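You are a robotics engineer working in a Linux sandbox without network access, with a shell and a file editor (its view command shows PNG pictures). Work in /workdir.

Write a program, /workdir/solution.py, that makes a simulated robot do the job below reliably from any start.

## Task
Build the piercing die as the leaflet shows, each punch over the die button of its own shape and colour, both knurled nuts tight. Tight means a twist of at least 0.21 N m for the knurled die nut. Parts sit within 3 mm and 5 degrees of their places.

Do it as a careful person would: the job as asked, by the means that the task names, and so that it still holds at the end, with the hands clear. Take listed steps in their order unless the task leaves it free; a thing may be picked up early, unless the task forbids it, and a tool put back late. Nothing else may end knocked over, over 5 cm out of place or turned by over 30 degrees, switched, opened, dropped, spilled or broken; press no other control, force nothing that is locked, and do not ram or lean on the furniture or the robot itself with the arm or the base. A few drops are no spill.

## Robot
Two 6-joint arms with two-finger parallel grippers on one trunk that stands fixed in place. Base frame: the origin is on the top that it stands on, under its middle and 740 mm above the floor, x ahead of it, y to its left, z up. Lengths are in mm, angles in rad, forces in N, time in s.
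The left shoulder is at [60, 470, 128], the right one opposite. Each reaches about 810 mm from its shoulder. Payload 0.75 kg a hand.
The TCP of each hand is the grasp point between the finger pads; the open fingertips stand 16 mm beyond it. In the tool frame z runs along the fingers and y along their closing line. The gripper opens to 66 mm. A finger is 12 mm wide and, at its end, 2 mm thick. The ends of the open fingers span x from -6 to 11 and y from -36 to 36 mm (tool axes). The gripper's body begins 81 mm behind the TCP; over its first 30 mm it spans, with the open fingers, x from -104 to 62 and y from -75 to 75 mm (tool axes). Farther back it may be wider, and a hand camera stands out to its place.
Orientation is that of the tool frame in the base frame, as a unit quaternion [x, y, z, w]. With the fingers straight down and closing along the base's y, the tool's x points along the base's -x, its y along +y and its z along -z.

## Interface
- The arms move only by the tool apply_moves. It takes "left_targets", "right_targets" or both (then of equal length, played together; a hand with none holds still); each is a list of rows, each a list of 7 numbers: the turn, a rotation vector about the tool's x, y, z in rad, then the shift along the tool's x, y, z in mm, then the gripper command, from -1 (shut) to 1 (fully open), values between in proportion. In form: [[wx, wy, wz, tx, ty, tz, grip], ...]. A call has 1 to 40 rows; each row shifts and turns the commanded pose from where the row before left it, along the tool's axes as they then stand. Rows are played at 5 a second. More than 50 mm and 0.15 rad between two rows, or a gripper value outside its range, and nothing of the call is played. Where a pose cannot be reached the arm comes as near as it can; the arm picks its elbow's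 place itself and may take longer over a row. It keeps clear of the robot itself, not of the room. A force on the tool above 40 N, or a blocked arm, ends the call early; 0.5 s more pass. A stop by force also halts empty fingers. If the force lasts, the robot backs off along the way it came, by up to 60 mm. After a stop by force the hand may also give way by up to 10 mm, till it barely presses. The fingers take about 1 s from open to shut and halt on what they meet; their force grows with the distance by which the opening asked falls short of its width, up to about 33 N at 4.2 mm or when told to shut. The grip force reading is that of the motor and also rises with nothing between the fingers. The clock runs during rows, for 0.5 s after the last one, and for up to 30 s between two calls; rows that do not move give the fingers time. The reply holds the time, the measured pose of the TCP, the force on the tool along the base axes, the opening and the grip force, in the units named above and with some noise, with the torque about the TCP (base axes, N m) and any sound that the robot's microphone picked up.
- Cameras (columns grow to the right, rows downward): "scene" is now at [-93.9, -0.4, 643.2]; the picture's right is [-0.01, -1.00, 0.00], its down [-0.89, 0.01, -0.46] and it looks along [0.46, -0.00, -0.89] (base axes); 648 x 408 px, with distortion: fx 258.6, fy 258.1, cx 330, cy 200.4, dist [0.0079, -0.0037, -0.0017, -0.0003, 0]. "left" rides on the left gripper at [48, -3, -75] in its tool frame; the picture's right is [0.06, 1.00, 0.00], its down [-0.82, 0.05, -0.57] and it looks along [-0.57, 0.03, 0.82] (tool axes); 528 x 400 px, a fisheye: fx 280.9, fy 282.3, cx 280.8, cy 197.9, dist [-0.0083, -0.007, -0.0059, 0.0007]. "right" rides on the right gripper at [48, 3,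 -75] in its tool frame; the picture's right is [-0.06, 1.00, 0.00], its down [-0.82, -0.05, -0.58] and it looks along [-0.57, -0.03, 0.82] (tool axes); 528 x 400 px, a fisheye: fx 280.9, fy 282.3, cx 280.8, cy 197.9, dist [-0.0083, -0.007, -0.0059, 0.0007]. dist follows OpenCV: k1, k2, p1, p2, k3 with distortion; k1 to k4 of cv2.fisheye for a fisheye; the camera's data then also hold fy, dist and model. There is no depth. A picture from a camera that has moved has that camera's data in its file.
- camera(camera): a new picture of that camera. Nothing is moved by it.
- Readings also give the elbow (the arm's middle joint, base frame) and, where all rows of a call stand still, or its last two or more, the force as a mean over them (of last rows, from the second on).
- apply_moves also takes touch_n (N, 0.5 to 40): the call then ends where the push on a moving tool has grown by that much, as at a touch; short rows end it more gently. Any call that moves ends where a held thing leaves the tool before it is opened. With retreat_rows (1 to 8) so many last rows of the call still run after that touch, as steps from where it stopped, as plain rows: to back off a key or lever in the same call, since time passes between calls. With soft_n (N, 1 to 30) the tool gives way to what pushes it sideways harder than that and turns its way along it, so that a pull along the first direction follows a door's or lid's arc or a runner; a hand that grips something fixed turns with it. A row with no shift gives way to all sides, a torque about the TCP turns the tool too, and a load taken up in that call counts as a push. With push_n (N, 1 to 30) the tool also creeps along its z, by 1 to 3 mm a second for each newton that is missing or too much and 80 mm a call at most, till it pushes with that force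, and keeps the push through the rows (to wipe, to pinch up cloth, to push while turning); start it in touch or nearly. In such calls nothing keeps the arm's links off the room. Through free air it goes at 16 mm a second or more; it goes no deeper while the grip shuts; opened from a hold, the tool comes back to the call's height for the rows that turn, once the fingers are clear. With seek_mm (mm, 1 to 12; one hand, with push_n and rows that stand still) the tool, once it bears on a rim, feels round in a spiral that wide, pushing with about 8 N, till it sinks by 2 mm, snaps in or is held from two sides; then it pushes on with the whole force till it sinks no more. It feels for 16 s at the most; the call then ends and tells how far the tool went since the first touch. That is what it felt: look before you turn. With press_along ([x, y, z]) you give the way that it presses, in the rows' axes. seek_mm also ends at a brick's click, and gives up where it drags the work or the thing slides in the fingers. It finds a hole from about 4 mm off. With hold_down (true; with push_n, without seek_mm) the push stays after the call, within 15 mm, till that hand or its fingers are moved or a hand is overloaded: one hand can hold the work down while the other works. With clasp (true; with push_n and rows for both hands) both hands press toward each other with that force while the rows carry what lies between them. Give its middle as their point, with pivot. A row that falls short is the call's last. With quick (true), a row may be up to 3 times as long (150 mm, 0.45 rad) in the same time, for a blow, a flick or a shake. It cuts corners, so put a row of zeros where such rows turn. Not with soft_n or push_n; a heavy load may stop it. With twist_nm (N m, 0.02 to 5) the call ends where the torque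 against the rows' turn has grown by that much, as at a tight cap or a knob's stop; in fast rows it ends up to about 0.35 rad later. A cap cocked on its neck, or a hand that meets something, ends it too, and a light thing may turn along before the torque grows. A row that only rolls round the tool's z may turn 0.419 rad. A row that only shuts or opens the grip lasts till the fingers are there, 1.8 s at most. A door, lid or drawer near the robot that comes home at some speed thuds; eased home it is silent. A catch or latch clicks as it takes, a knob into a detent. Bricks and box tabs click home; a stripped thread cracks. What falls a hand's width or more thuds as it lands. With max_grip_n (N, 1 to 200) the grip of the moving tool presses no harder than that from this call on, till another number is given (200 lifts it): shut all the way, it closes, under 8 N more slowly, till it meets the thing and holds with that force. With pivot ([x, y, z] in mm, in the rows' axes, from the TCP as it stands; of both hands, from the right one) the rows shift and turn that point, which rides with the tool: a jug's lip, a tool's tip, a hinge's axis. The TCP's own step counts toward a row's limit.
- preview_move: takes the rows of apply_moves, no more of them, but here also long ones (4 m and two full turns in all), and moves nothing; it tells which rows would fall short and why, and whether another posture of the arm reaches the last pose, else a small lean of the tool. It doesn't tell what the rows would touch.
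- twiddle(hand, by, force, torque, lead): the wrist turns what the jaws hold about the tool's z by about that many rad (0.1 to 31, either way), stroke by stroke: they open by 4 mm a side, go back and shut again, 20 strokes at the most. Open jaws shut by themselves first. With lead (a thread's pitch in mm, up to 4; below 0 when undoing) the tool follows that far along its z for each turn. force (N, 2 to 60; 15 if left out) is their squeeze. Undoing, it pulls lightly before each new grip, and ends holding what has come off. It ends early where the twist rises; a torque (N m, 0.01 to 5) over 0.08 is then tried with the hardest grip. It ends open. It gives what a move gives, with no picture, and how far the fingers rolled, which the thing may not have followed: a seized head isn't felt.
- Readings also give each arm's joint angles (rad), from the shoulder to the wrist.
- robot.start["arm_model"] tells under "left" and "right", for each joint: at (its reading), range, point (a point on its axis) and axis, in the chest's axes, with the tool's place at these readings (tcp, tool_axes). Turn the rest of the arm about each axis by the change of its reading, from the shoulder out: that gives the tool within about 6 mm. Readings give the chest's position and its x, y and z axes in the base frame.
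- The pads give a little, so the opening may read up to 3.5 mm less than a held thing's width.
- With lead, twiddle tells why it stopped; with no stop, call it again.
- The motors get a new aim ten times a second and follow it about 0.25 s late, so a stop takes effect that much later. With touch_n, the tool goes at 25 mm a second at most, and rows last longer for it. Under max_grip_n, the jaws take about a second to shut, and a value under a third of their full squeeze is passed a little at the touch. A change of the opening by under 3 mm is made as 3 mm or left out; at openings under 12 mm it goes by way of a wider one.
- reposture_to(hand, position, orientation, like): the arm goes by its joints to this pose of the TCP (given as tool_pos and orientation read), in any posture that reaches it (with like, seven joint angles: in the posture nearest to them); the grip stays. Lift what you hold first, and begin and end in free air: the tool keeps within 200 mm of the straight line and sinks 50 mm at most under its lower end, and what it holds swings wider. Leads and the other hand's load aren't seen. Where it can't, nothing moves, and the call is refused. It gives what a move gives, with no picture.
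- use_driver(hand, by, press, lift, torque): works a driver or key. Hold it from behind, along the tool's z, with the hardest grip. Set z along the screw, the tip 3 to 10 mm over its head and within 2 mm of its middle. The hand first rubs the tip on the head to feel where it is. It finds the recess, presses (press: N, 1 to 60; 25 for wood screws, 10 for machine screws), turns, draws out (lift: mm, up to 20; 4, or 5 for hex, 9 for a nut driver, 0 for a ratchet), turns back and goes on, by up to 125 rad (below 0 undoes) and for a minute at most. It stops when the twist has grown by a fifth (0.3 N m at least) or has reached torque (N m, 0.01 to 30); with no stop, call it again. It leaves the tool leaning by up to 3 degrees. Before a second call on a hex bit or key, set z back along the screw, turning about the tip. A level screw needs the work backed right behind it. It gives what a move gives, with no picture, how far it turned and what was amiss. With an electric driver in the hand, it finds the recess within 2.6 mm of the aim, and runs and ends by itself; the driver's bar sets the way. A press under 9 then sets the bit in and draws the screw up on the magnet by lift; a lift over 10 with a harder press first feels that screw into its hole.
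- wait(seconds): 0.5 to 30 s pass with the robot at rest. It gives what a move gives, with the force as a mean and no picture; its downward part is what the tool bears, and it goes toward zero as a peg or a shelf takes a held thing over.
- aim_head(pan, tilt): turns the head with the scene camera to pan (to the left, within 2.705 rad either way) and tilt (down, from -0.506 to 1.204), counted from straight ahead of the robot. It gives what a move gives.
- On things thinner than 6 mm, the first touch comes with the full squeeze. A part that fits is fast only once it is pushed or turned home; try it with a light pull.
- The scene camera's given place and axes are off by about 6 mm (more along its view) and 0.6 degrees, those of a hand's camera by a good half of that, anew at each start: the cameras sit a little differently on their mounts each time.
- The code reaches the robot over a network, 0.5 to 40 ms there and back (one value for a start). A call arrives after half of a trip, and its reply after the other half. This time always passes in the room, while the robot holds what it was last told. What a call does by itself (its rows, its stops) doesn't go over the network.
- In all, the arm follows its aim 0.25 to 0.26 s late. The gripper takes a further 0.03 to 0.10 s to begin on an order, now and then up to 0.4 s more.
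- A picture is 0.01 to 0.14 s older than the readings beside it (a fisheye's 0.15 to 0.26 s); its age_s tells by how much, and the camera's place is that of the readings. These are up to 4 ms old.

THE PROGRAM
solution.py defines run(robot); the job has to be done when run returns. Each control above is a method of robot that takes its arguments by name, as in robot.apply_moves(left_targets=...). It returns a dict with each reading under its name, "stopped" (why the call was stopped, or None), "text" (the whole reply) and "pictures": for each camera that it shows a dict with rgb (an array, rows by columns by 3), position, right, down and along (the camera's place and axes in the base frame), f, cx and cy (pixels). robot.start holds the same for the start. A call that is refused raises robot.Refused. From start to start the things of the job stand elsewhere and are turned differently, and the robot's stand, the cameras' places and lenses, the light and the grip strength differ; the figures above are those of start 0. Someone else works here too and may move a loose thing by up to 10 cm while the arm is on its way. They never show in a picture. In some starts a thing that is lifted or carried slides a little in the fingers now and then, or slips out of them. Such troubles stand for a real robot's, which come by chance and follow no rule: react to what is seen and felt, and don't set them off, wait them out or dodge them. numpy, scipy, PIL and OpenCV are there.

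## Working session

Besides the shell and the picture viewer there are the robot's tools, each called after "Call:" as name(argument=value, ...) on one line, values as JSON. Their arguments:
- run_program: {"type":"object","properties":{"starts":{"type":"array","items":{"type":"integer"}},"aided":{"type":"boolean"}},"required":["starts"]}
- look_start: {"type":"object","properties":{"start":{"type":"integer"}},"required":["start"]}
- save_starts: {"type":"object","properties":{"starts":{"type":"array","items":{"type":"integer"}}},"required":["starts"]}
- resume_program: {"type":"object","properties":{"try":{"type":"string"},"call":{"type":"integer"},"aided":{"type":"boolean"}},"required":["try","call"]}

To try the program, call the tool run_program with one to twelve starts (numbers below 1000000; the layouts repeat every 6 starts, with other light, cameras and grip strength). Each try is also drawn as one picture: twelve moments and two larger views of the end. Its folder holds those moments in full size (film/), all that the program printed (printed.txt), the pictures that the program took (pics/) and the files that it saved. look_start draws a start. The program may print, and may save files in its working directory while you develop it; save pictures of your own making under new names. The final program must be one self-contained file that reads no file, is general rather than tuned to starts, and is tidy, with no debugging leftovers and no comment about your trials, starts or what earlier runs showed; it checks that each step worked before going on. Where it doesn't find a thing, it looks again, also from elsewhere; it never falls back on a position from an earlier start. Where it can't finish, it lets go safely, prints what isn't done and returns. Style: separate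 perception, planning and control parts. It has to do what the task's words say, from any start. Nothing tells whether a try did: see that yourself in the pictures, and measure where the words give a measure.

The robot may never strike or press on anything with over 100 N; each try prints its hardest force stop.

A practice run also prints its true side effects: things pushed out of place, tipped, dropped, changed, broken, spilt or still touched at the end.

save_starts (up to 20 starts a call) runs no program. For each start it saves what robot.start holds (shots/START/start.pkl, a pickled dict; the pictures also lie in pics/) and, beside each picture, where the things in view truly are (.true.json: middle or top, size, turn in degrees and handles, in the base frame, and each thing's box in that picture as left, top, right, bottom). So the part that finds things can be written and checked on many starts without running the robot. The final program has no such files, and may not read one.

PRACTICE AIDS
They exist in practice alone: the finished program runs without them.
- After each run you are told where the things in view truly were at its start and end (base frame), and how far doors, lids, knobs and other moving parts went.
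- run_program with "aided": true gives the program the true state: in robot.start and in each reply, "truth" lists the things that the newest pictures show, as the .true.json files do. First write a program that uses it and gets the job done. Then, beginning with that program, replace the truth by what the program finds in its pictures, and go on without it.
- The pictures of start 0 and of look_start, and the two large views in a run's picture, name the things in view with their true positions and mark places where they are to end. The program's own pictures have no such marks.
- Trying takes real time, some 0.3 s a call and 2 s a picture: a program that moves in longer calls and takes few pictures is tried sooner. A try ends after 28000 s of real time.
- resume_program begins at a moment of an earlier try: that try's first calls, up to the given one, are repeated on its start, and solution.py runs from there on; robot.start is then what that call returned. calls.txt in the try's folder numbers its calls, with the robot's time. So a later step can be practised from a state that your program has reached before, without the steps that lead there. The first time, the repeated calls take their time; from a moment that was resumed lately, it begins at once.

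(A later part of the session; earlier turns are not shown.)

```bash
cd /workdir && cat src/30_arm.py src/35_world.py
```

```text
# ================================================================ arm model

JOINTS = [0, 1, 3, 4, 5, 6]


class Kinematics:
    """The arm as its motors tell it."""

    def __init__(self, start, side):
        model = start['arm_model'][side]
        chest = frame(np.array(start['chest axes']).T, start['chest position'])
        self.rest = np.array(model['at'])[JOINTS]
        self.limits = np.array(model['range'])[JOINTS]
        self.points = carry(chest, np.array(model['point'])[JOINTS])
        axes = np.array(model['axis'])[JOINTS] @ chest[:3, :3].T
        self.axes = axes / np.linalg.norm(axes, axis=1)[:, None]
        self.tool = chest @ frame(nearest_rotation(np.array(model['tool_axes']).T), model['tcp'])
        self.shoulder, self.sense = self.points[1], np.sign(self.axes[0][2])
        self.wrist = carry(invert(self.tool), self.points[4])
        self.span = np.linalg.norm(self.points[2] - self.points[1]) + np.linalg.norm(self.points[4] - self.points[2])

    def chain(self, joints):
        """The tool's pose, and a point on and the direction of each joint's axis."""
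        rotation, offset = np.eye(3), np.zeros(3)
        points, axes = np.empty((6, 3)), np.empty((6, 3))
        for k, angle in enumerate(joints - self.rest):
            points[k], axes[k] = rotation @ self.points[k] + offset, rotation @ self.axes[k]
            rotation = rotation @ rotation_of(self.axes[k] * angle)
            offset = points[k] - rotation @ self.points[k]
        return frame(rotation, offset) @ self.tool, points, axes

    def pose(self, joints):
        return self.chain(joints)[0]

    def solve(self, target, seed):
        """The joints nearest to seed that put the tool at target, or None."""
        joints = np.array(seed, float)
        for _ in range(40):
            pose, points, axes = self.chain(joints)
            miss = np.r_[target[:3, 3] - pose[:3, 3], vector_of(target[:3, :3] @ pose[:3, :3].T)]
            if np.abs(miss[:3]).max() < 0.003 and np.abs(miss[3:]).max() < 2e-5:
                return joints
            jacobian = np.vstack([np.cross(axes, pose[:3, 3] - points).T, axes.T])
            step = np.linalg.solve(jacobian + 1e-9 * np.eye(6), miss)
            joints += step * min(1, 0.4 / np.abs(step).max())
        return None

    def reconcile(self, reading, joints):
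        """The joints that agree best with both rounded readings, the tool's pose and the joints' angles."""
        pose, points, axes = self.chain(joints)
        jacobian = np.vstack([np.cross(axes, pose[:3, 3] - points).T / 0.08, axes.T / 0.001])
        miss = np.r_[(reading - pose)[:3, 3] / 0.08, vector_of(reading[:3, :3] @ pose[:3, :3].T) / 0.001]
        return joints + np.linalg.solve(jacobian.T @ jacobian + np.eye(6) / 0.0004 ** 2, jacobian.T @ miss)

    def stretch(self, target):
        """The share of its full length that the arm needs to put the tool at target."""
        return np.linalg.norm(carry(target, self.wrist) - self.shoulder) / self.span

    def seed(self, target):
        """An elbow-up posture with the hand hanging down near target."""
        out = carry(target, self.wrist) - self.shoulder
        swing = np.arctan2(out[1], out[0])
        return np.array([self.sense * swing, 0.1, 1.5, 0.0, 1.55, self.sense * wrap(swing - heading(target))])

    def levers(self, joints, point):
        """Torque on each joint, in N m, per newton that pulls a point in the tool's frame down."""
        pose, points, axes = self.chain(joints)
        return np.cross(axes, carry(pose, point) - points) @ -UP / 1000

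    def burden(self, joints, payload):
        """Rough torque on each joint from the arm's own weight and a payload in kg, in N m."""
        pose, points, axes = self.chain(joints)
        masses = ((2, 0.9, 0.3 * points[1] + 0.7 * points[2]), (3, 0.5, (points[2] + points[3]) / 2),
                  (4, 0.4, (points[3] + points[4]) / 2), (6, 0.8, carry(pose, (-10, 0, -110))),
                  (6, payload, carry(pose, (0, 0, TIP_Z))))
        torque = np.zeros(6)
        for count, mass, centre in masses:
            lever = centre - points[:count]
            torque[:count] += (axes[:count, 1] * lever[:, 0] - axes[:count, 0] * lever[:, 1]) * mass * 0.00981
        return torque


Sighting = namedtuple('Sighting', 'joints burden tool pivot information visit')


class Calibration:
    """Where the tool truly is, learnt from pictures of things whose place is known.

    The unknowns are the joints' offsets, their give under the arm's weight, a twist
    at the arm's foot, one at the tool, and a small one that holds for the present visit only.
    """

    DOUBT = np.r_[0.025, 0.025, 0.025, 0.05, 0.05, 0.05, 1e-6, 0.001, 0.002, 0.008, 0.008, 1e-6,
                  7, 7, 1.0, 0.002, 0.002, 0.025, 1.2, 1.2, 2.0, 0.007, 0.007, 0.007,
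                  0.35, 0.35, 0.35, 0.002, 0.002, 0.002]

    def __init__(self, kinematics, centre=np.eye(4)):
        self.kinematics, self.centre = kinematics, centre
        self.payload = 0.0
        self.values = np.zeros(len(self.DOUBT))
        self.covariance = np.diag(self.DOUBT ** 2)
        self.sightings = []
        self.visit = 0

    def burden(self, joints):
        return self.kinematics.burden(joints, self.payload)

    def _bend(self, burden):
        return self.values[:6] + self.values[6:12] * burden

    def _foot(self, present=True):
        return about(self.centre, self.values[12:18] + present * self.values[24:])

    def _pose(self, joints, burden, present):
        flange = self.kinematics.pose(joints + self._bend(burden))
        return self._foot(present) @ flange @ from_twist(self.values[18:24])

    def pose(self, joints):
        return self._pose(joints, self.burden(joints), True)

    def solve(self, target, seed):
        """The readings at which the tool truly is at target, or None."""
        flange = invert(self._foot()) @ target @ invert(from_twist(self.values[18:24]))
        bent = self.kinematics.solve(flange, seed + self.values[:6])
        return None if bent is None else bent - self._bend(self.burden(bent - self.values[:6]))

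    def _jacobian(self, joints, burden, pivot, present):
        pose, points, axes = self.kinematics.chain(joints + self._bend(burden))
        screws = np.vstack([np.cross(points, axes).T, axes.T])
        foot = adjoint(self.centre)
        return adjoint(invert(pivot)) @ np.hstack([screws, screws * burden, foot, adjoint(pose), foot * present])

    def motion(self, joints, pivot):
        """The tool's twist, in pivot's axes, per unit of each joint."""
        return self._jacobian(joints, self.burden(joints), pivot, True)[:, :6]

    def doubt(self, joints, pivot):
        """Covariance, in pivot's axes, of the error of pose(joints)."""
        jacobian = self._jacobian(joints, self.burden(joints), pivot, True)
        return jacobian @ self.covariance @ jacobian.T + spread(0.4, 0.4, 0.002, 0.002)

    def new_visit(self):
        self.visit += 1
        self.values[24:] = 0
        self._refit()

    def learn(self, joints, tool, pivot, information):
        self.sightings.append(Sighting(joints, self.burden(joints), tool, pivot, information, self.visit))
        self.sightings = self.sightings[:10] + self.sightings[10:][-30:]
        self._refit()

    def _refit(self):
        for _ in range(3 if len(self.sightings) < 10 else 2):
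            normal = np.diag(self.DOUBT ** -2.0)
            pull = -normal @ self.values
            for joints, burden, tool, pivot, information, visit in self.sightings:
                present = visit == self.visit
                slop = spread(0.25, 0.3, 0.0012, 0.0008) if present else spread(0.45, 0.5, 0.0025, 0.002)
                weight = information @ np.linalg.inv(np.eye(6) + slop @ information)
                miss = to_twist(invert(pivot) @ tool @ invert(self._pose(joints, burden, present)) @ pivot)
                if len(self.sightings) > 4:
                    weight = weight / max(1.0, miss @ weight @ miss / 25)
                jacobian = self._jacobian(joints, burden, pivot, present)
                normal += jacobian.T @ weight @ jacobian
                pull += jacobian.T @ weight @ miss
            self.covariance = np.linalg.inv(normal)
            self.values += self.covariance @ pull


class Friction:
    """By how much each joint's command has to lead it.

    The lead is a sag plus a band on the side of travel; both grow with the joint's load.
    Columns: sag, sag per N m, band, band per N m.
    """

    USUAL_LOAD = np.array([0, 6.3, 3.7, 0, 0, 0])
    GUESS = np.array([[-2, 0, 2.8, 0], [-15, -6.5, 18, 3.5], [-3, -7, 7, 1],
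                      [10, 0, 3.5, 0], [-1, -10, 4, 0], [-4, 0, 3.5, 0]]) * 1e-3
    DOUBT = np.array([[2, 0, 1, 0], [8, 2, 4, 1.2], [5, 3, 2, 1],
                      [6, 8, 1.5, 0], [5, 8, 1.5, 0], [4, 0, 1.5, 0]]) * 1e-3
    SCATTER = np.array([1.4, 2.0, 2.2, 2.0, 2.0, 2.2]) * 1e-3

    def __init__(self):
        self.values = self.GUESS.copy()
        self.covariance = np.array([np.diag(row ** 2) for row in self.DOUBT])

    def state(self):
        return self.values.copy(), self.covariance.copy()

    def restore(self, state):
        self.values, self.covariance = state

    def _terms(self, burden, directions):
        load = burden - self.USUAL_LOAD
        return np.c_[np.ones(6), load, directions, directions * load]

    def lead(self, burden, directions):
        return (self._terms(burden, directions) * self.values).sum(1)

    def learn(self, burden, directions, lead, stuck):
        """Take in the lead at which each driven joint came to rest; a stuck one needs more than that."""
        terms = self._terms(burden, directions)
        surprises = lead - self.lead(burden, directions)
        for k in np.flatnonzero(directions):
            if stuck[k] and surprises[k] * directions[k] < 0:
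                continue
            covariance = self.covariance[k] + np.diag(np.array([0.55, 0, 0.25, 0]) * self.SCATTER[k]) ** 2
            gain = covariance @ terms[k] / (terms[k] @ covariance @ terms[k] + self.SCATTER[k] ** 2)
            self.values[k] += gain * (surprises[k] + stuck[k] * directions[k] * 0.001)
            self.covariance[k] = covariance - np.outer(gain, terms[k] @ covariance)
        self.values[:, 2] = np.clip(self.values[:, 2], 0.4 * self.GUESS[:, 2], 2 * self.GUESS[:, 2])

# ==================================================== what is known of the table

STOCK = [seat.kind for seats in STEPS for seat in seats]
RACKED = [PILLAR, PILLAR, *PUNCHES.values()]
POOR_FIT, GOOD_FIT, SURE_FIT = 0.35, 0.45, 0.5


def kept_level(old, new, point):
    """The old pose, slid and turned on its support until a point of the thing is in line with the new pose's."""
    start, end = carry(old, point), carry(new, point)
    return planar(*end[:2], heading(new @ invert(old))) @ shift(*-start[:2]) @ old


class Thing:
    """A part, and what is known of its place.  A lost one keeps the pose where it was last known to be."""

    def __init__(self, kind, pose, lost=False):
        self.kind, self.pose, self.lost = kind, pose, lost
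        self.seat = None
        self.seen_by = None
        self.shunned = []

    def lose(self, why):
        """Count the thing as lost; returns the setback to raise."""
        self.lost, self.seat, self.seen_by = True, None, None
        return Setback(f'the {self.kind.name} {why}')

    @property
    def body(self):
        return Body(self.kind.shape, self.pose)

    @property
    def middle(self):
        return carry(self.pose, self.kind.shape.middle)

    @property
    def upright(self):
        return tilt(self.pose) < 0.3


class World:
    """The die, the rack and the parts.  The die, as the head first saw it, is the reference for all."""

    def __init__(self, shoulders):
        self.robot = Body(robot_shape(shoulders), np.eye(4))
        self.die = self.rack = None
        self.things = []
        self.tightenings = list(TIGHTENINGS)
        self.table_top = self.watch = None
        self.pin_scores = np.zeros(2)

    def bodies(self, *without):
        fixed = [self.robot, Body(BASE.shape, self.die), Body(RACK.shape, self.rack)] if self.things else [self.robot]
        return fixed + [thing.body for thing in self.things if thing not in without and not thing.lost]

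    def near(self, pose, *without):
        return [body for body in self.bodies(*without)[1:] if distance(body.pose, pose) < 190]

    def vacant(self, seats):
        return [seat for seat in seats if not any(thing.seat is seat for thing in self.things)]

    def loose(self, kind):
        return [thing for thing in self.things if thing.kind is kind and not thing.seat]

    def undone(self):
        unfitted = [f'fitting the {seat.kind.name}' for seats in STEPS for seat in self.vacant(seats)]
        return unfitted + ['tightening the nuts'] * bool(self.tightenings)

    def has_entered(self, thing, seat):
        """Whether a thing is so far into a seat that it need not be taken up again."""
        x, y, z = (thing.pose - self.die @ seat.place)[:3, 3]
        return thing.upright and np.hypot(x, y) < 4 and z < seat.release + 3

    def berth(self, thing):
        """The free socket of the rack or seat of the die that a thing is in or over, in the base frame; or None."""
        berths = [seat._replace(place=self.die @ seat.place) for seats in STEPS for seat in self.vacant(seats)]
        berths += [Seat(kind, self.rack @ socket, RACK.shape.height - socket[2, 3], doubt=4)
                   for kind, socket in product(RACKED, RACK_SOCKETS)
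                   if all(distance(body.pose, self.rack @ socket) > 14 for body in self.bodies(thing)[3:])]
        return next((berth for berth in berths if berth.kind is thing.kind and thing.upright
                     and np.linalg.norm((berth.place - thing.pose)[:2, 3]) < 14), None)

    def depth_of(self, thing):
        """How far a thing has to be drawn straight up before it is free."""
        berth = self.berth(thing)
        return max(0.0, berth.place[2, 3] + berth.entry - thing.pose[2, 3]) if berth else 0.0

    def survey(self, view):
        """Find everything in a picture from the head; a part that does not show counts as lost."""
        survey = Survey(view, [self.robot])
        finds = survey.share_out([BASE]) + survey.share_out([RACK, STRIPPER, PLATE, SHOE])
        places = {find.kind.name: find.pose for find in finds}
        if BASE.name not in places or RACK.name not in places:
            raise Setback('the die and the rack are not both in view')
        self.die, self.rack = places[BASE.name], survey.centred(places[RACK.name])
        finds += survey.rack_contents(self.rack, RACKED)
        finds += survey.share_out([SPRING, SPRING, NUT, NUT, *BUTTONS.values()])
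        self.table_top = survey.table_top([find.pose for find in finds])
        self.things = [Thing(kind, self.die, lost=True) for kind in STOCK]
        for find in finds:
            for thing in [thing for thing in self.things if thing.lost and thing.kind is find.kind][:1]:
                thing.pose, thing.lost = find.pose, False
        self.watch = Watch(view, self.bodies()[3:])

    def search(self, view, thing, wary):
        """Where in a view a lost thing might stand or lie on the table, the likeliest first.

        If wary, only places count where the head has seen a change or can't see.
        """
        bodies, finds = self.bodies(), []
        survey = Survey(view, bodies)
        if wary and np.allclose(view.pose, self.watch.view.pose, atol=1):
            survey.open *= self.watch.suspect
        for find in survey.candidates(thing.kind, [np.eye(4), *thing.kind.falls]):
            core = carry(find.pose, thing.kind.shape.core)
            belief = 1 - (blocked(bodies, 1e5 * UP, core) | wary & self.watch.denies(core, bodies)).mean()
            if belief > 0.65:
                finds.append(find._replace(merit=find.merit * belief ** 3))
        finds.sort(key=lambda find: -find.merit)
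        trace('search', thing.kind.name, *(f'{f.middle.round()} t{tilt(f.pose) / DEG:.0f} m{f.merit:.2f} q{f.quality:.2f};' for f in finds[:4]))  #dev
        if finds: trace_fit('search ' + thing.kind.name, view, thing.kind.shape, thing.pose, Fit(finds[0].pose, finds[0].quality, 0, 0, 0), self.near(finds[0].pose))  #dev
        return finds

    def search_berth(self, view, thing):
        """Whether a lost thing shows in the berth that it was last at; if so, it is lost no more."""
        berth = self.berth(thing)
        if berth:
            place = planar(*berth.place[:2, 3], heading(thing.pose), berth.place[2, 3])
            doubt, others = spread(berth.doubt, 3, 0.03, 0.03), self.near(place)
            fits = [locate(view, thing.kind.shape, shift(z=depth) @ place, doubt, others)
                    for depth in np.arange(0, berth.entry + 8, 8)]
            fit = max(fits, key=lambda fit: fit.quality)
            trace_fit('berth ' + thing.kind.name, view, thing.kind.shape, place, fit, self.near(place))  #dev
            if fit.quality > SURE_FIT and fit.count > 20:
                x, y, z = carry(fit.pose, thing.kind.shape.middle) - carry(place, thing.kind.shape.middle)
                thing.pose, thing.lost = shift(x, y, max(0, z)) @ place, False
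        return not thing.lost

    def take_find(self, thing, pose):
        """Count a lost thing as found at pose.  How a standing punch is turned hardly shows, so that is kept."""
        if thing.kind.keyed and thing.upright and tilt(pose) < 0.3:
            pose = planar(*pose[:2, 3], heading(thing.pose))
        thing.pose, thing.lost = pose, False

    def sight_die(self, arm, picture):
        """Teach an arm where it truly is, from a picture that shows the die."""
        view, tool = arm.view(picture), arm.pose
        others = self.near(self.die)[1:]
        fit = locate(view, BASE.shape, self.die, arm.calibration.doubt(arm.joints, self.die), others)
        trace_fit('die', view, BASE.shape, self.die, fit, others)  #dev
        if fit.quality < GOOD_FIT or fit.count < 40:
            return None
        arm.calibration.learn(arm.joints, self.die @ invert(fit.pose) @ tool, self.die, fit.information)
        arm.carry_load()
        return fit

    def weigh_pins(self, view):
        """Gather evidence on which of the die's long sides the pins are."""
        for k, die in enumerate((self.die, self.die @ turn(z=np.pi))):
            fit = align(view, BASE.shape, die, die, die, spread(0.3, 0.3, 0.001, 0.001), reaches=(2,))
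            self.pin_scores[k] += np.sum(fit.scores.get('pin', 0))

    def orient_die(self):
        trace('pins', self.pin_scores)  #dev
        if self.pin_scores[1] > self.pin_scores[0]:
            self.die, self.pin_scores = self.die @ turn(z=np.pi), self.pin_scores[::-1]

    def examine(self, arm, picture, thing):
        """Find a resting thing near where it is believed to be; returns its pose as the arm reckons it, or None."""
        kind, view, pivot = thing.kind, arm.view(picture), frame(position=thing.middle)
        size = np.ptp(carry(thing.pose, kind.shape.corners), axis=0)[:2].max()
        may_turn = bool(kind.closings) if abs(thing.pose[2, 2]) > 0.9 else True
        spins = [0.0]
        if thing.seen_by == arm.side:
            doubt = spread(1.5, 0, 0, min(0.04, 2 / size) * may_turn)
        else:
            doubt = spread(5, 0, 0, min(0.12, 8 / size) * may_turn)
            if kind.closings and thing.upright:
                spins = {1: [0.0, np.pi], 4: [0.0, -np.pi / 6, np.pi / 6]}.get(kind.turns, spins)
        covariance, others = doubt + arm.calibration.doubt(arm.joints, pivot), self.near(thing.pose, thing)
        fits = [locate(view, kind.shape, thing.pose @ turn(z=spin), covariance, others, pivot) for spin in spins]
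        fit = max(fits, key=lambda fit: fit.quality + label_score(fit, 'pin', 'round', 'cross'))
        trace_fit(kind.name, view, kind.shape, thing.pose, fit, others)  #dev
        if fit.quality < GOOD_FIT:
            return None
        thing.pose, thing.seen_by = kept_level(thing.pose, fit.pose, kind.shape.middle), arm.side
        return fit.pose

    def examine_load(self, arm, picture, fresh=False):
        """Find how the held thing sits in the fingers; returns whether it shows there.

        One picture tells depth poorly, so the simplest account that fits is taken: the thing
        has stayed, or slid straight down, or also swung about the closing line, or also turned.
        """
        thing, view, tool = arm.load, arm.view(picture), arm.pose
        kind, others = thing.kind, self.near(thing.pose, thing)
        pads = carry(tool, (TIP_X, 0, TIP_Z - 4))
        pivot = planar(*pads[:2], heading(tool), pads[2])

        def account(across, down, swing, yaw=0.008 if kind.closings else 0.001):
            deviations = np.array([across, 0.5, down, 0.002, swing, yaw])
            return locate(view, kind.shape, thing.pose, np.diag(deviations ** 2), others, pivot)

        fits = [account(0.8 if fresh else 0.03, 0.01, 0.001), account(0.01, 3, 0.001), account(0.15, 3, 0.06)]
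        if kind.keyed and thing.upright and not fresh:
            fits.append(account(0.15, 1.5, 0.03, 0.15))
        if max(fit.quality for fit in fits) < SURE_FIT:
            fits.append(account(3, 5, 0.2))
        fit = next(fit for fit in fits if fit.quality > max(fit.quality for fit in fits) - 0.09)
        trace('  load', ['stayed', 'SLID', 'SWUNG', 'WIDE', 'WIDE'][[f is fit for f in fits].index(True)], [round(f.quality, 2) for f in fits], (to_twist(invert(pivot) @ fit.pose @ invert(thing.pose) @ pivot) / (1, 1, 1, DEG, DEG, DEG)).round(1))  #dev
        trace_fit('held ' + kind.name, view, kind.shape, thing.pose, fit, others)  #dev
        if fit.quality > POOR_FIT:
            arm.held = invert(tool) @ fit.pose
            arm.carry_load()
        return fit.quality > POOR_FIT

    def is_home(self, view, thing):
        """Whether a thing shows at its pose, and not clearly better higher up or askew."""
        kind, others = thing.kind, self.near(self.die, thing)
        home, free = (locate(view, kind.shape, thing.pose, spread(0.6, up, lean, 0.03 * bool(kind.turns)), others)
                      for up, lean in ((0.3, 0.003), (4, 0.03)))
        trace_fit('seated ' + kind.name, view, kind.shape, thing.pose, home, others)  #dev
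        trace_fit('free ' + kind.name, view, kind.shape, thing.pose, free, others)  #dev
        astray = (free.pose - thing.pose)[2, 3] > 3 or tilt(free.pose) > 4 * DEG
        return free.quality > POOR_FIT and (not astray or home.quality > free.quality - 0.12)

    def play(self, view, seat):
        """How far the parts that guide a seat's part lie from their places, as a motion of the seat."""
        leading = PILLAR if seat.kind in (SPRING, PLATE) else PLATE
        guides = [thing for thing in self.things if thing.seat and thing.kind is leading
                  and (seat.kind is not SPRING or distance(thing.seat.place, seat.place) < 40)]
        twists = []
        for guide in guides:
            doubt = spread(0.2, 0.05, 0.008, 0) if leading is PILLAR else spread(0.8, 0.1, 0.001, 0.005)
            place = self.die @ guide.seat.place
            fit = locate(view, leading.shape, place, doubt, self.near(self.die, guide))
            trace_fit('guide ' + leading.name, view, leading.shape, place, fit, self.near(self.die, guide))  #dev
            found = kept_level(place, fit.pose, (0, 0, leading.shape.height))
            if fit.quality > GOOD_FIT and distance(found, place) < 2.3:
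                guide.pose = guide.pose @ from_twist(to_twist(invert(guide.pose) @ found) * fit.count / (fit.count + 40))
            twists.append([*(guide.pose - place)[:3, 3], 0, 0, heading(guide.pose @ invert(place)) * (leading is PLATE)])
        return about(frame(position=self.die[:3, 3]), np.mean(twists, 0)) if twists else np.eye(4)
```

```bash
cd /workdir && cat src/40_planning.py
```

```text
# ================================================================= planning

OPEN_GAP = 66.0
DOWN = turn(y=np.pi)
FINGER_SECTIONS = np.array([(16, -1.6, 8.4, 0, 2.5), (-22, -16, 16.5, 3.7, 19), (-38, -22, 20, 5.3, 23),
                            (-46, -27, 33, 5.5, 27), (-70, -27, 33, 5.5, 27)])
HAND_BOXES = [((-33, 33), (-76, 76), (-115, -70)), ((-38, 38), (-40, 40), (-235, -115)),
              ((38, 66), (-14, 14), (-100, -68)), ((-104, -33), (-30, 30), (-125, -81))]
TRANSIT_MARGIN, TRANSIT_HEADROOM, TRANSIT_FLOOR = 14, 22, 55


def hand_at(place, lean=0.0):
    """The tool's pose with its fingertips at place, pointing down and leaning about their closing line."""
    return place @ DOWN @ turn(y=lean) @ shift(-TIP_X, 0, -TIP_Z)


def looking_at(point, reach, yaw, lean=0.0):
    """The tool's pose that shows a point from that far off, in the part of the picture free of fingers."""
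    axes = planar(0, 0, yaw) @ DOWN @ turn(y=lean)
    return shift(*point) @ axes @ shift(reach * np.sin(0.3) - 48, 0, 75 - reach * np.cos(0.3))


def between(start, end, stride=25.0, swing=0.12):
    """Evenly spaced poses from just after start to end."""
    vector = vector_of(start[:3, :3].T @ end[:3, :3])
    count = int(max(1, np.ceil(distance(start, end) / stride), np.ceil(np.linalg.norm(vector) / swing)))
    return [frame(start[:3, :3] @ rotation_of(vector * share), start[:3, 3] + share * (end - start)[:3, 3])
            for share in np.arange(1, count + 1) / count]


def box_points(spans, spacing):
    axes = [np.linspace(low, high, int(np.ceil((high - low) / spacing)) + 1) for low, high in spans]
    points = np.stack(np.meshgrid(*axes, indexing='ij'), -1).reshape(-1, 3)
    return points[((points == points.min(0)) | (points == points.max(0))).any(1)]


@lru_cache(maxsize=64)
def hand_points(gap):
    """Points on the outside of the hand, in the tool's frame."""
    points = [box_points(spans, 12) for spans in HAND_BOXES]
    for z in np.arange(16, -70, -4.0):
        x0, x1, y0, y1 = (np.interp(-z, -FINGER_SECTIONS[:, 0], column) for column in FINGER_SECTIONS.T[1:])
        for side in SIDES:
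            points.append(box_points(((x0, x1), (y0 + gap / 2, y1 + gap / 2), (z, z)), 6) * (1, side, 1))
    return np.vstack(points)


def load_points(kind, held):
    """Points on the outside of a held part, in the tool's frame."""
    return carry(held, np.vstack([kind.shape.fixed_edges.points[::3], kind.shape.corners]))


def pole_gap(points):
    """How near some points come to the head's pole, which leans back."""
    ahead = points[:, 0] - 24 + 0.12 * np.maximum(points[:, 2] - 80, 0)
    return np.hypot(np.maximum(ahead, 0), np.maximum(np.abs(points[:, 1]) - 23, 0)).min()


class Chart:
    """How high things stand above each spot of the table."""

    FINE = 2

    def __init__(self, bodies):
        self.heights = np.zeros(np.multiply(GRID.shape[:2], self.FINE), np.uint8)
        solids = [carry(pose, solid.corners) for shape, pose in bodies for solid in shape.solids]
        for corners in sorted(solids, key=lambda corners: corners[:, 2].max()):
            if corners[:, 2].max() < 255:
                paint(self.heights, cells(corners)[:, ::-1] * self.FINE, round(corners[:, 2].max()))
        self._grown = {}

    def shortfall(self, points, margin):
        """By how much some points would have to rise to clear all that lies within margin of them."""
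        if margin not in self._grown:
            self._grown[margin] = cv2.dilate(self.heights, disc(round(margin / CELL * self.FINE)))
        at = np.clip(np.round(cells(points) * self.FINE).astype(int), 0, np.subtract(self.heights.shape, 1))
        return float((self._grown[margin][at[:, 0], at[:, 1]] - points[:, 2]).max())

    def lift(self, pose, points):
        """How far to raise the tool from pose for it to travel freely, also over parts that have been moved."""
        points = carry(pose, points)
        return max(0.0, self.shortfall(points, TRANSIT_MARGIN) + TRANSIT_HEADROOM, TRANSIT_FLOOR - points[:, 2].min())


def posture(calibration, target, spare=0.1):
    """The joints that put the tool at target with so much of their ranges to spare, or None."""
    kinematics = calibration.kinematics
    if kinematics.stretch(target) > 0.985:
        return None
    joints = calibration.solve(target, kinematics.seed(target))
    if joints is None or np.abs(joints[3]) > 1.3 or joints[4] < 0.2:
        return None
    return joints if (joints > kinematics.limits[:, 0] + spare).all() and (joints < kinematics.limits[:, 1] - spare).all() else None


def drawn_in(calibration, pose, stretch=0.96):
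    """The pose, moved toward the shoulder until the arm needs no more than that share of its length."""
    kinematics = calibration.kinematics
    inward = (kinematics.shoulder - pose[:3, 3]) * (1, 1, 0)
    for _ in range(30):
        if kinematics.stretch(pose) > stretch:
            pose = shift(*(0.015 * inward)) @ pose
    return pose


def swing(calibration, postures):
    """The tool's poses as the joints go evenly through some postures."""
    poses = []
    for start, end in zip(postures, postures[1:]):
        count = int(np.ceil(np.abs((end - start) / (0.055, 0.06, 0.07, 0.1, 0.1, 0.11)).max() + 1e-6))
        poses += [calibration.pose(start + (end - start) * k / count) for k in range(1, count + 1)]
    return poses


def routes(calibration, start, target, chart, points):
    """Ways for the tool from start to target: straight up, across by the joints, straight down."""
    clear = [shift(z=chart.lift(pose, points)) @ pose for pose in (start, target)]
    room = min(25, min(pole_gap(carry(pose, points)) for pose in (start, target)) - 2)
    for detour, (rise, stretch) in product((0, 70, 140), ((0, 0.985), (25, 0.96), (55, 0.96), (95, 0.96), (25, 0.85),
                                                         (70, 0.85), (70, 0.75), (130, 0.8))):
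        top = max(pose[2, 3] for pose in clear) + rise
        raised = [drawn_in(calibration, shift(x=detour * (pose[0, 3] < 150), z=top - pose[2, 3] if rise else 0) @ pose, stretch)
                  for pose in clear]
        postures = [posture(calibration, pose, spare) for pose, spare in zip(raised, (0, 0.1))]
        if any(joints is None for joints in postures):
            continue
        across = between(clear[0], raised[0]) + swing(calibration, postures) + between(raised[1], clear[1])
        swept = [carry(pose, points) for pose in across]
        if all(chart.shortfall(at, TRANSIT_MARGIN - 3) < 6 - TRANSIT_HEADROOM and pole_gap(at) > room for at in swept):
            poses = [start, *between(start, clear[0], 15), *across, *between(clear[1], target, 15)]
            yield [pose for before, pose in zip(poses, poses[1:]) if not np.allclose(before, pose, atol=2e-3)] or [target]


# A leg carries a part to goal; hold is the tool's pose in the part's frame.
Leg = namedtuple('Leg', 'side hold goal final cost')
BEARINGS = 24
LEANS = np.array([0, *(side * lean for lean in (10, 20, 30, 40, 50, 90, 130, 140) for side in SIDES)]) * DEG
RELAY_COST = 7.0
HOVER = 70


def grip_opening(kind):
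    return kind.width + 12


def hold_of(kind, bearing, lean, tips):
    """The tool's pose in a part's frame.  Fingers that lean take it higher up and reach past its axis."""
    aslant = abs(np.sin(lean))
    place = planar(0, 0, bearing * 2 * np.pi / BEARINGS, tips + 4 * aslant + 3 * max(0, -np.cos(lean)))
    return hand_at(place, lean) @ shift(z=4 * aslant ** 4)


class Planner:
    """Chooses arm and grasp for a part, and a stop on the table if no single grasp will do."""

    def __init__(self, calibrations, kind, others, table_top):
        self.calibrations, self.kind, self.table_top = calibrations, kind, table_top
        self.chart = Chart(others)
        self.hand = hand_points(grip_opening(kind))
        self.frontier = GRID[table_top][:, 0].max() + 20
        bearings = range(0, BEARINGS, BEARINGS // kind.closings if kind.closings else 1)
        self.holds = {grasp: hold_of(kind, *grasp) for grasp in product(bearings, LEANS, kind.tips)}

    def cost(self, side, pose, hold):
        """How awkward it is for an arm to hold the part like that at pose; inf if it can't."""
        calibration, tool = self.calibrations[side], pose @ hold
        slant = np.arccos(np.clip(-tool[2, 2], -1, 1))
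        if slant > 53 * DEG or abs(tool[2, 1]) > 0.1 or calibration.kinematics.stretch(tool) > 0.975:
            return np.inf
        points = carry(tool, self.hand)
        gap = pole_gap(points)
        if gap < 12 or self.chart.shortfall(points, 1.5) > -1:
            return np.inf
        loaded = np.vstack([self.hand, load_points(self.kind, invert(hold))])
        clear = shift(z=self.chart.lift(tool, loaded)) @ tool
        if posture(calibration, clear) is None:
            return np.inf
        joints = posture(calibration, tool)
        if joints is None:
            return np.inf
        flange, pivots, _ = calibration.kinematics.chain(joints)
        column = np.linalg.norm((carry(flange, self.hand) - pivots[0])[:, :2], axis=1).min()
        gap = min(gap, pole_gap(np.linspace(pivots[2], pivots[4], 12)) - 30)
        tight = sum(cost for margin, cost in ((4, 3), (7, 1), (12, 0.4)) if self.chart.shortfall(points, margin) > 0)
        sideways = np.hypot(*(carry(invert(pose), carry(tool, (48, 0, -75)))[:2]))
        return (tight + (slant / (20 * DEG)) ** 2 + (max(0, calibration.kinematics.stretch(clear) - 0.86) / 0.06) ** 2
                + (max(0, 35 - gap) / 12) ** 2 + (max(0, 45 - sideways) / 12) ** 2 + 0.03 * joints[5] ** 2
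                + (max(0, 120 - column) / 8) ** 2 + 2 * joints[3] ** 2
                + (max(0, points[:, 0].max() - self.frontier) / 25) ** 2)

    def table(self, pose, steepest=np.pi):
        """The cost of every grasp on the part at pose."""
        costs = {(side, bearing, lean, tips): 0.5 * self.kind.tips.index(tips) + self.cost(side, pose, hold)
                 for side, ((bearing, lean, tips), hold) in product(self.calibrations, self.holds.items())
                 if abs(lean) <= steepest}
        return {grasp: cost for grasp, cost in costs.items() if np.isfinite(cost)}

    def legs(self, takes, goal, puts, final):
        """All legs that join a way of taking the part with a way of putting it at goal, the best first."""
        period = BEARINGS // self.kind.turns if self.kind.turns else 1
        best = {}
        for (side, bearing, *rest), cost in puts.items():
            key = (side, bearing % period, *rest)
            best[key] = min(best.get(key, (np.inf, 0)), (cost, bearing))
        legs = []
        for (side, bearing, *rest), cost in takes.items():
            if (side, bearing % period, *rest) in best:
                more, ending = best[(side, bearing % period, *rest)]
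                spin = turn(z=(ending - bearing) * 2 * np.pi / BEARINGS)
                legs.append(Leg(side, self.holds[(bearing, *rest)], goal @ spin, final, cost + more))
        return sorted(legs, key=lambda leg: leg.cost)

    def spots(self, yaws, count, rest=np.eye(4)):
        """Free places on the table, in easy reach of both arms, where the part could be put."""
        footprint = load_points(self.kind, rest) * (1, 1, 0)
        spots = []
        for x, y, yaw in product(range(90, 360, 15), range(-300, 301, 15), yaws):
            spot = planar(x, y, yaw)
            points = carry(spot, footprint)
            rows, columns = np.round(cells(points)).astype(int).T
            if self.chart.shortfall(points, 12) <= 0 and self.table_top[rows, columns].mean() > 0.9:
                reach = max(distance(spot, frame(position=calibration.kinematics.shoulder))
                            for calibration in self.calibrations.values())
                crowding = sum(30 for margin in (20, 30) if self.chart.shortfall(points, margin) > 0)
                spots.append((reach + crowding + max(0, 120 - pole_gap(points)), spot))
        chosen = []
        for _, spot in sorted(spots, key=lambda pair: pair[0]):
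            if len(chosen) < count and all(distance(spot, other) > 50 or abs(heading(invert(other) @ spot)) > 0.3
                                           for other in chosen):
                chosen.append(spot)
        return [spot @ rest for spot in chosen]

    def resting_places(self, side, hold):
        """Where an arm can put down the part that it holds: standing if that can be done, else lying."""
        places = []
        for rest in [np.eye(4), *self.kind.falls[:1]]:
            spots = self.spots(np.arange(12) * np.pi / 6, 60, rest)
            if rest[2, 2] < 0.9:
                spots = [spot @ turn(z=heading(hold) + half) for spot in spots for half in (0, np.pi)]
            costs = [self.cost(side, spot, hold) for spot in spots]
            places += [spots[k] for k in np.argsort(costs)[:3] if np.isfinite(costs[k])]
        return places

    def way_to(self, leg, pose, start, rise):
        """A way from start down to the part, if there is one and it leads on to the leg's goal; else None."""
        calibration = self.calibrations[leg.side]
        loaded = np.vstack([hand_points(round(self.kind.width)), load_points(self.kind, invert(leg.hold))])
        hover = drawn_in(calibration, shift(z=HOVER) @ pose @ leg.hold, 0.975)
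        there, onward = (next(routes(calibration, first, last, self.chart, points), None) for first, last, points in (
            (start, hover, hand_points(66)), (hover, shift(z=rise) @ leg.goal @ leg.hold, loaded)))
        return there + between(hover, pose @ leg.hold) if there and onward else None

    def choose(self, pose, goal, passable, shunned=()):
        """The best leg that is passable and unlike the shunned ones, or None."""
        def like(leg, others):
            return sum(leg.side == other.side and leg.final == other.final
                       and np.linalg.norm(to_twist(invert(leg.hold) @ other.hold)[3:]) < 0.2 for other in others)

        def rank(leg):
            return leg.cost + 0.75 * like(leg, shunned) ** 2

        barred = []
        for thorough, patience in ((False, 12), (True, 50)):
            for leg in sorted(self.plan(pose, goal, thorough), key=rank):
                if len(barred) < patience and not like(leg, barred):
                    if passable(leg):
                        return leg
                    barred.append(leg)
        return None

    def plan(self, pose, goal, thorough):
        """First legs for getting the part from pose to goal; unless thorough, only the promising sorts of them."""
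        legs = self.legs(self.table(pose, 0), goal, self.table(goal, 0), True)
        if legs and legs[0].cost < 0.7 and not thorough:
            return legs
        takes, puts = self.table(pose), self.table(goal, 0 if self.kind is NUT else np.pi)
        legs = self.legs(takes, goal, puts, True)
        relay = RELAY_COST * (2 if self.kind.shape.height > 2 * self.kind.width else 1)
        first, last = heading(pose), heading(goal)
        yaws = [first + share * wrap(last - first) for share in (0.5, 0.25, 0.75)] if self.kind.long else [last]
        for spot in self.spots(yaws, 3) if thorough or not legs or legs[0].cost > relay - 2 else ():
            stops = self.table(spot)
            for onward in self.legs(stops, goal, puts, True)[:1]:
                legs += [leg._replace(cost=leg.cost + relay + onward.cost) for leg in self.legs(takes, spot, stops, False)]
        if tilt(pose) > 0.3 and (thorough or len(legs) < 3):
            legs += self.turnings(takes, self.kind.falls[0] if pose[2, 2] < -0.9 else pose)
        return legs

    def turnings(self, takes, lying):
        """Legs that lay a fallen part where and how it can be stood up from."""
        legs = []
        for spot in self.spots(np.arange(6) * np.pi / 3, 12, shift(*-lying[:2, 3]) @ lying):
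            for onward in sorted(self.table(spot, 1).values())[:1]:
                legs += [leg._replace(cost=leg.cost + 4 * RELAY_COST + onward)
                         for leg in self.legs(takes, spot, self.table(spot), False)]
        return legs
```

```bash
cd /workdir && cat src/50_control.py
```

```text
# ================================================================== control

SUBSETS = np.array(list(product((False, True), repeat=6)))
SHOULDER, ELBOW, ROLL, LIGHT_JOINTS = 1, 2, 5, [0, 4, 5]
STIFFNESS = np.array([150, 250, 300, 100, 100, 15])  # N m per rad


class Arm:
    """One arm with its gripper and its camera; its moves make up for sag and friction."""

    def __init__(self, robot, side):
        self.robot, self.side = robot, side
        self.kinematics = Kinematics(robot.start, side)
        self.calibration = Calibration(self.kinematics)
        self.friction = Friction()
        self.opening = OPEN_GAP
        self.load = self.held = None
        self._read(robot.start)
        self._aim_at_reading()
        self.mount = invert(self.command) @ View.stated_pose(robot.start['pictures'][side])

    def _read(self, reply):
        side = self.side
        self.reply = reply
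        self.reading = frame(quaternion_rotation(reply[side + '_orientation']), reply[side + '_tool_pos'])
        self.joints = self.kinematics.reconcile(self.reading, np.array(reply[side + '_joint angles'])[JOINTS])
        self.gap = reply[side + '_finger_gap']
        self.carry_load()

    def carry_load(self):
        if self.load:
            self.load.pose = self.pose @ self.held

    def _aim_at_reading(self):
        self.aim = self.joints.copy()
        self.command = self.kinematics.pose(self.aim)

    @property
    def pose(self):
        return self.calibration.pose(self.joints)

    def _rows(self, aims, stride=45.0, swing=0.14):
        rows, command = [], self.command
        for aim in aims:
            for step in between(command, self.kinematics.pose(aim), stride, swing):
                twist = np.round(to_twist(invert(command) @ step), 9)
                rows.append([*twist[3:].tolist(), *twist[:3].tolist(), 2 * self.opening / OPEN_GAP - 1])
                command = step
        return rows

    def _play(self, aims, **options):
        """Send the joints through some aims; returns why the robot stopped early, if it did."""
        rows, stop = self._rows(aims), None
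        self.aim, self.command = aims[-1], self.kinematics.pose(aims[-1])
        while rows and not stop:
            try:
                self._read(self.robot.apply_moves(**{self.side + '_targets': rows[:40]}, **options))
                stop = self.reply['stopped'] or ('out of reach' if 'short by' in self.reply['text'] else None)
            except self.robot.Refused as refusal:
                stop = str(refusal)
            rows = rows[40:]
        if stop:
            trace('lost aim', tell(self.reply))  #dev
            self.rebase()
        if self.load and not self.holds(self.load.kind.width):
            raise self.drop_load().lose('has slipped out of the fingers')
        return stop

    def drop_load(self):
        """Count the hand as empty; returns what it held."""
        thing, self.load, self.calibration.payload = self.load, None, 0.0
        return thing

    def rebase(self):
        """After a stop the robot has changed the command by itself: agree on it anew."""
        self._aim_at_reading()
        try:
            self._read(self.robot.reposture_to(
                hand=self.side, position=self.command[:3, 3].tolist(), like=self.reply[self.side + '_joint angles'],
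                orientation=rotation_quaternion(self.command[:3, :3])))
            trace('rebase', tell(self.reply), show(invert(self.command) @ self.reading))  #dev
        except self.robot.Refused:
            self._aim_at_reading()

    def _postures(self, poses):
        postures = [self.joints]
        for pose in poses:
            postures.append(self.calibration.solve(pose, postures[-1]))
            if postures[-1] is None:
                raise Setback('a pose is out of reach')
        return postures[1:]

    def can_follow(self, poses, margin=0.0):
        """Ask the robot whether it would get through these poses, with a margin to itself at the last."""
        last = poses[-1]
        towards = [(post - last[:3, 3]) * (1, 1, 0) for post in (self.kinematics.points[0], np.zeros(3))]
        probes = [shift(*(margin * (way / np.linalg.norm(way) - UP))) @ last for way in towards] if margin else []
        try:
            postures = self._postures(poses + probes)
            sampled = postures[len(poses) - 1::-(len(poses) // 36 + 1)][::-1] + postures[len(poses):]
            rows = self._rows(sampled, 1000, 3)
            return 'every row is in reach' in self.robot.preview_move(**{self.side + '_targets': rows})['text']
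        except (Setback, self.robot.Refused):
            return False

    def _drive(self, postures, learn=True):
        aims, aim, last = [], self.aim, self.joints
        for wanted in postures:
            steps = np.where(np.abs(wanted - last) > 0.0006, wanted - last, 0)
            lead = self.friction.lead(self.calibration.burden(wanted), np.sign(steps))
            aim, last = np.where(steps, wanted + lead, aim), np.where(steps, wanted, last)
            aims.append(aim)
        before = self.joints
        stop = self._play(aims + aims[-1:] * (2 if len(aims) > 1 else 1))
        if stop:
            raise Setback(f'the {self.side} arm was stopped: {stop}')
        if learn:
            stuck = (self.joints - before) * np.sign(steps) < 0.0006 if len(postures) == 1 else np.zeros(6, bool)
            self.friction.learn(self.calibration.burden(self.joints), np.sign(steps), self.aim - self.joints, stuck)

    def follow(self, poses):
        """Go through the poses, starting and ending gently."""
        postures = [self.joints, *self._postures(poses)]
        count = len(poses)
        stations = [0.3, *range(1, count), count - 0.45, count - 0.15, count]
        self._drive([np.array([np.interp(at, range(count + 1), column) for column in zip(*postures)]) for at in stations])

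    def move(self, target, stride=15.0):
        self.follow(between(self.pose, target, stride))

    def height(self, point):
        return carry(self.pose, point)[2]

    def _motion(self, point):
        return self.calibration.motion(self.joints, frame(position=carry(self.pose, point)))

    def _best_steps(self, target, point, tolerance, subsets, scatter):
        """A step toward target by those joints whose help outweighs their scatter."""
        wanted = self._postures([target])[0] - self.joints
        motion = self._motion(point) / np.array(tolerance)[:, None]
        miss, noise = motion @ wanted, (np.linalg.norm(motion, axis=0) * scatter) ** 2
        options = []
        for subset in subsets:
            steps = np.zeros(6)
            steps[subset] = np.linalg.lstsq(motion[:, subset], miss, rcond=None)[0]
            options.append((np.sum((miss - motion @ steps) ** 2) + 0.6 * noise[subset].sum(), steps))
        return min(options, key=lambda option: option[0])[1]

    def _step(self, steps):
        worthwhile = np.abs(steps).max() > 0.0006
        if worthwhile:
            self._drive([self.joints + steps])
        return worthwhile

    def settle(self, target, point, tolerance, tries=1):
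        """Close in on target; point is the spot, in the tool's frame, that the tolerance is for."""
        for _ in range(tries):
            if not self._step(self._best_steps(target, point, tolerance, SUBSETS, Friction.SCATTER)):
                return

    def _eased(self, shoulder=0.0):
        """The command under which all joints stay put; shoulder is how near that one is to giving way downward."""
        directions = np.where(np.arange(6) == SHOULDER, shoulder, 0)
        return self.joints + self.friction.lead(self.calibration.burden(self.joints), directions)

    def line_up(self, target, point, tolerance, tries):
        """Trim the light joints until the shoulder alone would lower the tool onto target.

        They move in coarse, uneven steps, so the joints that do the same job take turns.
        """
        subsets, others = SUBSETS[SUBSETS[:, SHOULDER] & ~SUBSETS[:, ELBOW]], np.arange(6) != SHOULDER
        self._play([self._eased(0.6)])
        for count in range(tries):
            scatter = Friction.SCATTER * ((0.45, 0, 1, 1.2, 0.75, 1) if count % 3 == 1 else (1, 0, 1, 0.8, 0.75, 1))
            steps = self._best_steps(target, point, tolerance, subsets, scatter) * others
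            trace_arm(self, f'  trim {(steps * 1e3).round()}', target, point)  #dev
            if not self._step(steps):
                break
        self._play([self._eased(0.6)])

    def sink(self, point, height, push):
        """Lower a point in the tool's frame by the shoulder alone; returns False if so many newtons are not enough."""
        lever = -self._motion(point)[2, SHOULDER]
        for _ in range(14):
            left, sliding = self.height(point) - height, self._eased(1)[SHOULDER]
            room = sliding + push * lever / 1000 / STIFFNESS[SHOULDER] - self.aim[SHOULDER]
            if left < 0.7 or room < 0.001:
                break
            aim = self.aim.copy()
            aim[SHOULDER] = max(aim[SHOULDER], sliding - 0.005)
            aim[SHOULDER] += min(min(left, 2.5) / lever, room)
            if self._play([aim, aim]):
                break
        return self.height(point) - height < 0.7

    def rub(self, point, radius, wiggle):
        """Go once round a circle with the light joints, turning to and fro by wiggle; the push stays as it is."""
        middle, motion = self.aim, self._motion(point)[np.ix_([0, 1, 5], LIGHT_JOINTS)]
        angles = np.linspace(0, 2.5 * np.pi, 16)
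        swings = np.zeros((len(angles) + 2, 6))
        swings[1:-1, LIGHT_JOINTS] = np.linalg.solve(
            motion, [radius * np.cos(angles), radius * np.sin(angles), wiggle * np.sin(2.4 * angles)]).T
        bands = self.friction.values[:, 2] * np.sign(np.diff(swings, axis=0))
        self._play([*(middle + swings[1:] + bands), middle])

    def glide(self, target, point, tolerance, stride, push):
        """Go straight up or down to target in short steps; returns False if a push of so many newtons is not enough."""
        def ahead():
            return carry(target, point)[2] - self.height(point)
        sense, stalls, friction = np.sign(ahead()), 0, self.friction.state()
        for _ in range(int(abs(ahead())) + 12):
            left, force = ahead(), min(push, 4.0 * (stalls - 1))
            if sense * left < 0.8:
                return True
            step = sense * np.clip(abs(left), 2, stride)
            if force > 0:
                self.friction.restore(friction)
                self.press(target, point, -sense * force)
            else:
                self.settle(shift(z=step - left) @ target, point, tolerance)
            trace_arm(self, f'glide {force}', target, point)  #dev
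            if sense * (left - ahead()) > max(0.9, 0.25 * abs(step)):
                stalls, friction = 0, self.friction.state()
            elif force >= push:
                break
            else:
                stalls += 1
        self.friction.restore(friction)
        return False

    def _pressing(self, target, point, force):
        """The command that bears straight down on a point in the tool's frame, keeping it over target."""
        level = shift(z=self.height(point) - carry(target, point)[2]) @ target
        levers = self.kinematics.levers(self.joints, point)
        directions = np.sign(levers * force) * (np.abs(levers) > 0.1)
        lead = self.friction.lead(self.calibration.burden(self.joints), directions)
        return self._postures([level])[0] + lead + levers * force / STIFFNESS

    def press(self, target, point, force):
        aim = self._pressing(target, point, force)
        self._play([(self.aim + aim) / 2, aim, aim, aim])

    def relax(self):
        """Take the strain off the joints without moving them."""
        self._play([self._eased()])

    @property
    def rolled(self):
        """How far the hand is rolled clockwise, seen from behind."""
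        return self.kinematics.sense * self.joints[ROLL]

    def roll(self, angle, point, **options):
        """Turn the hand clockwise, seen from behind, round a point in its frame; the push stays as it is.

        Returns why the robot stopped early, if it did.
        """
        angles, centring = np.linspace(0, angle, int(abs(angle) / 0.135) + 2)[1:], LIGHT_JOINTS[:2]
        orbit = np.array([carry(self.pose @ turn(z=part), point) for part in angles]) - carry(self.pose, point)
        swings = np.zeros((len(angles), 6))
        swings[:, centring] = np.linalg.solve(self._motion(point)[:2, centring], -orbit[:, :2].T).T
        swings[:, ROLL] = self.kinematics.sense * angles
        return self._play(self.aim + swings, **options)

    def roll_room(self, sense):
        """How far the hand can roll clockwise (sense 1) or back (-1), with a margin to the robot itself."""
        inward = -self.pose[:3, 3] * (1, 1, 0)
        start, points, poses = shift(*(8 * inward / np.linalg.norm(inward))) @ self.pose, hand_points(round(self.gap)), []
        for angle in np.arange(0.15, 2.6 - sense * self.rolled, 0.15):
            if pole_gap(carry(start @ turn(z=sense * angle), points)) < 8:
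                break
            poses.append(start @ turn(z=sense * angle))
        while poses and not self.can_follow(poses):
            del poses[-2:]
        return 0.15 * len(poses)

    @property
    def twist(self):
        """The torque, in N m, with which the hand turns clockwise."""
        return float(np.dot(self.reply[self.side + '_wrist_torque'], -self.pose[:3, 2]))

    def grip(self, opening):
        if min(opening, OPEN_GAP) != self.opening:
            self.opening = min(opening, OPEN_GAP)
            self._play([self.aim] * 3)

    def holds(self, width):
        return abs(self.gap + 1 - width) < 3.5

    def picture(self):
        return self.robot.camera(camera=self.side)['pictures'][self.side]

    def view(self, picture=None):
        tool = self.pose
        return View(picture or self.picture(), tool @ self.mount, [Body(finger_shape(round(self.gap)), tool)])
```

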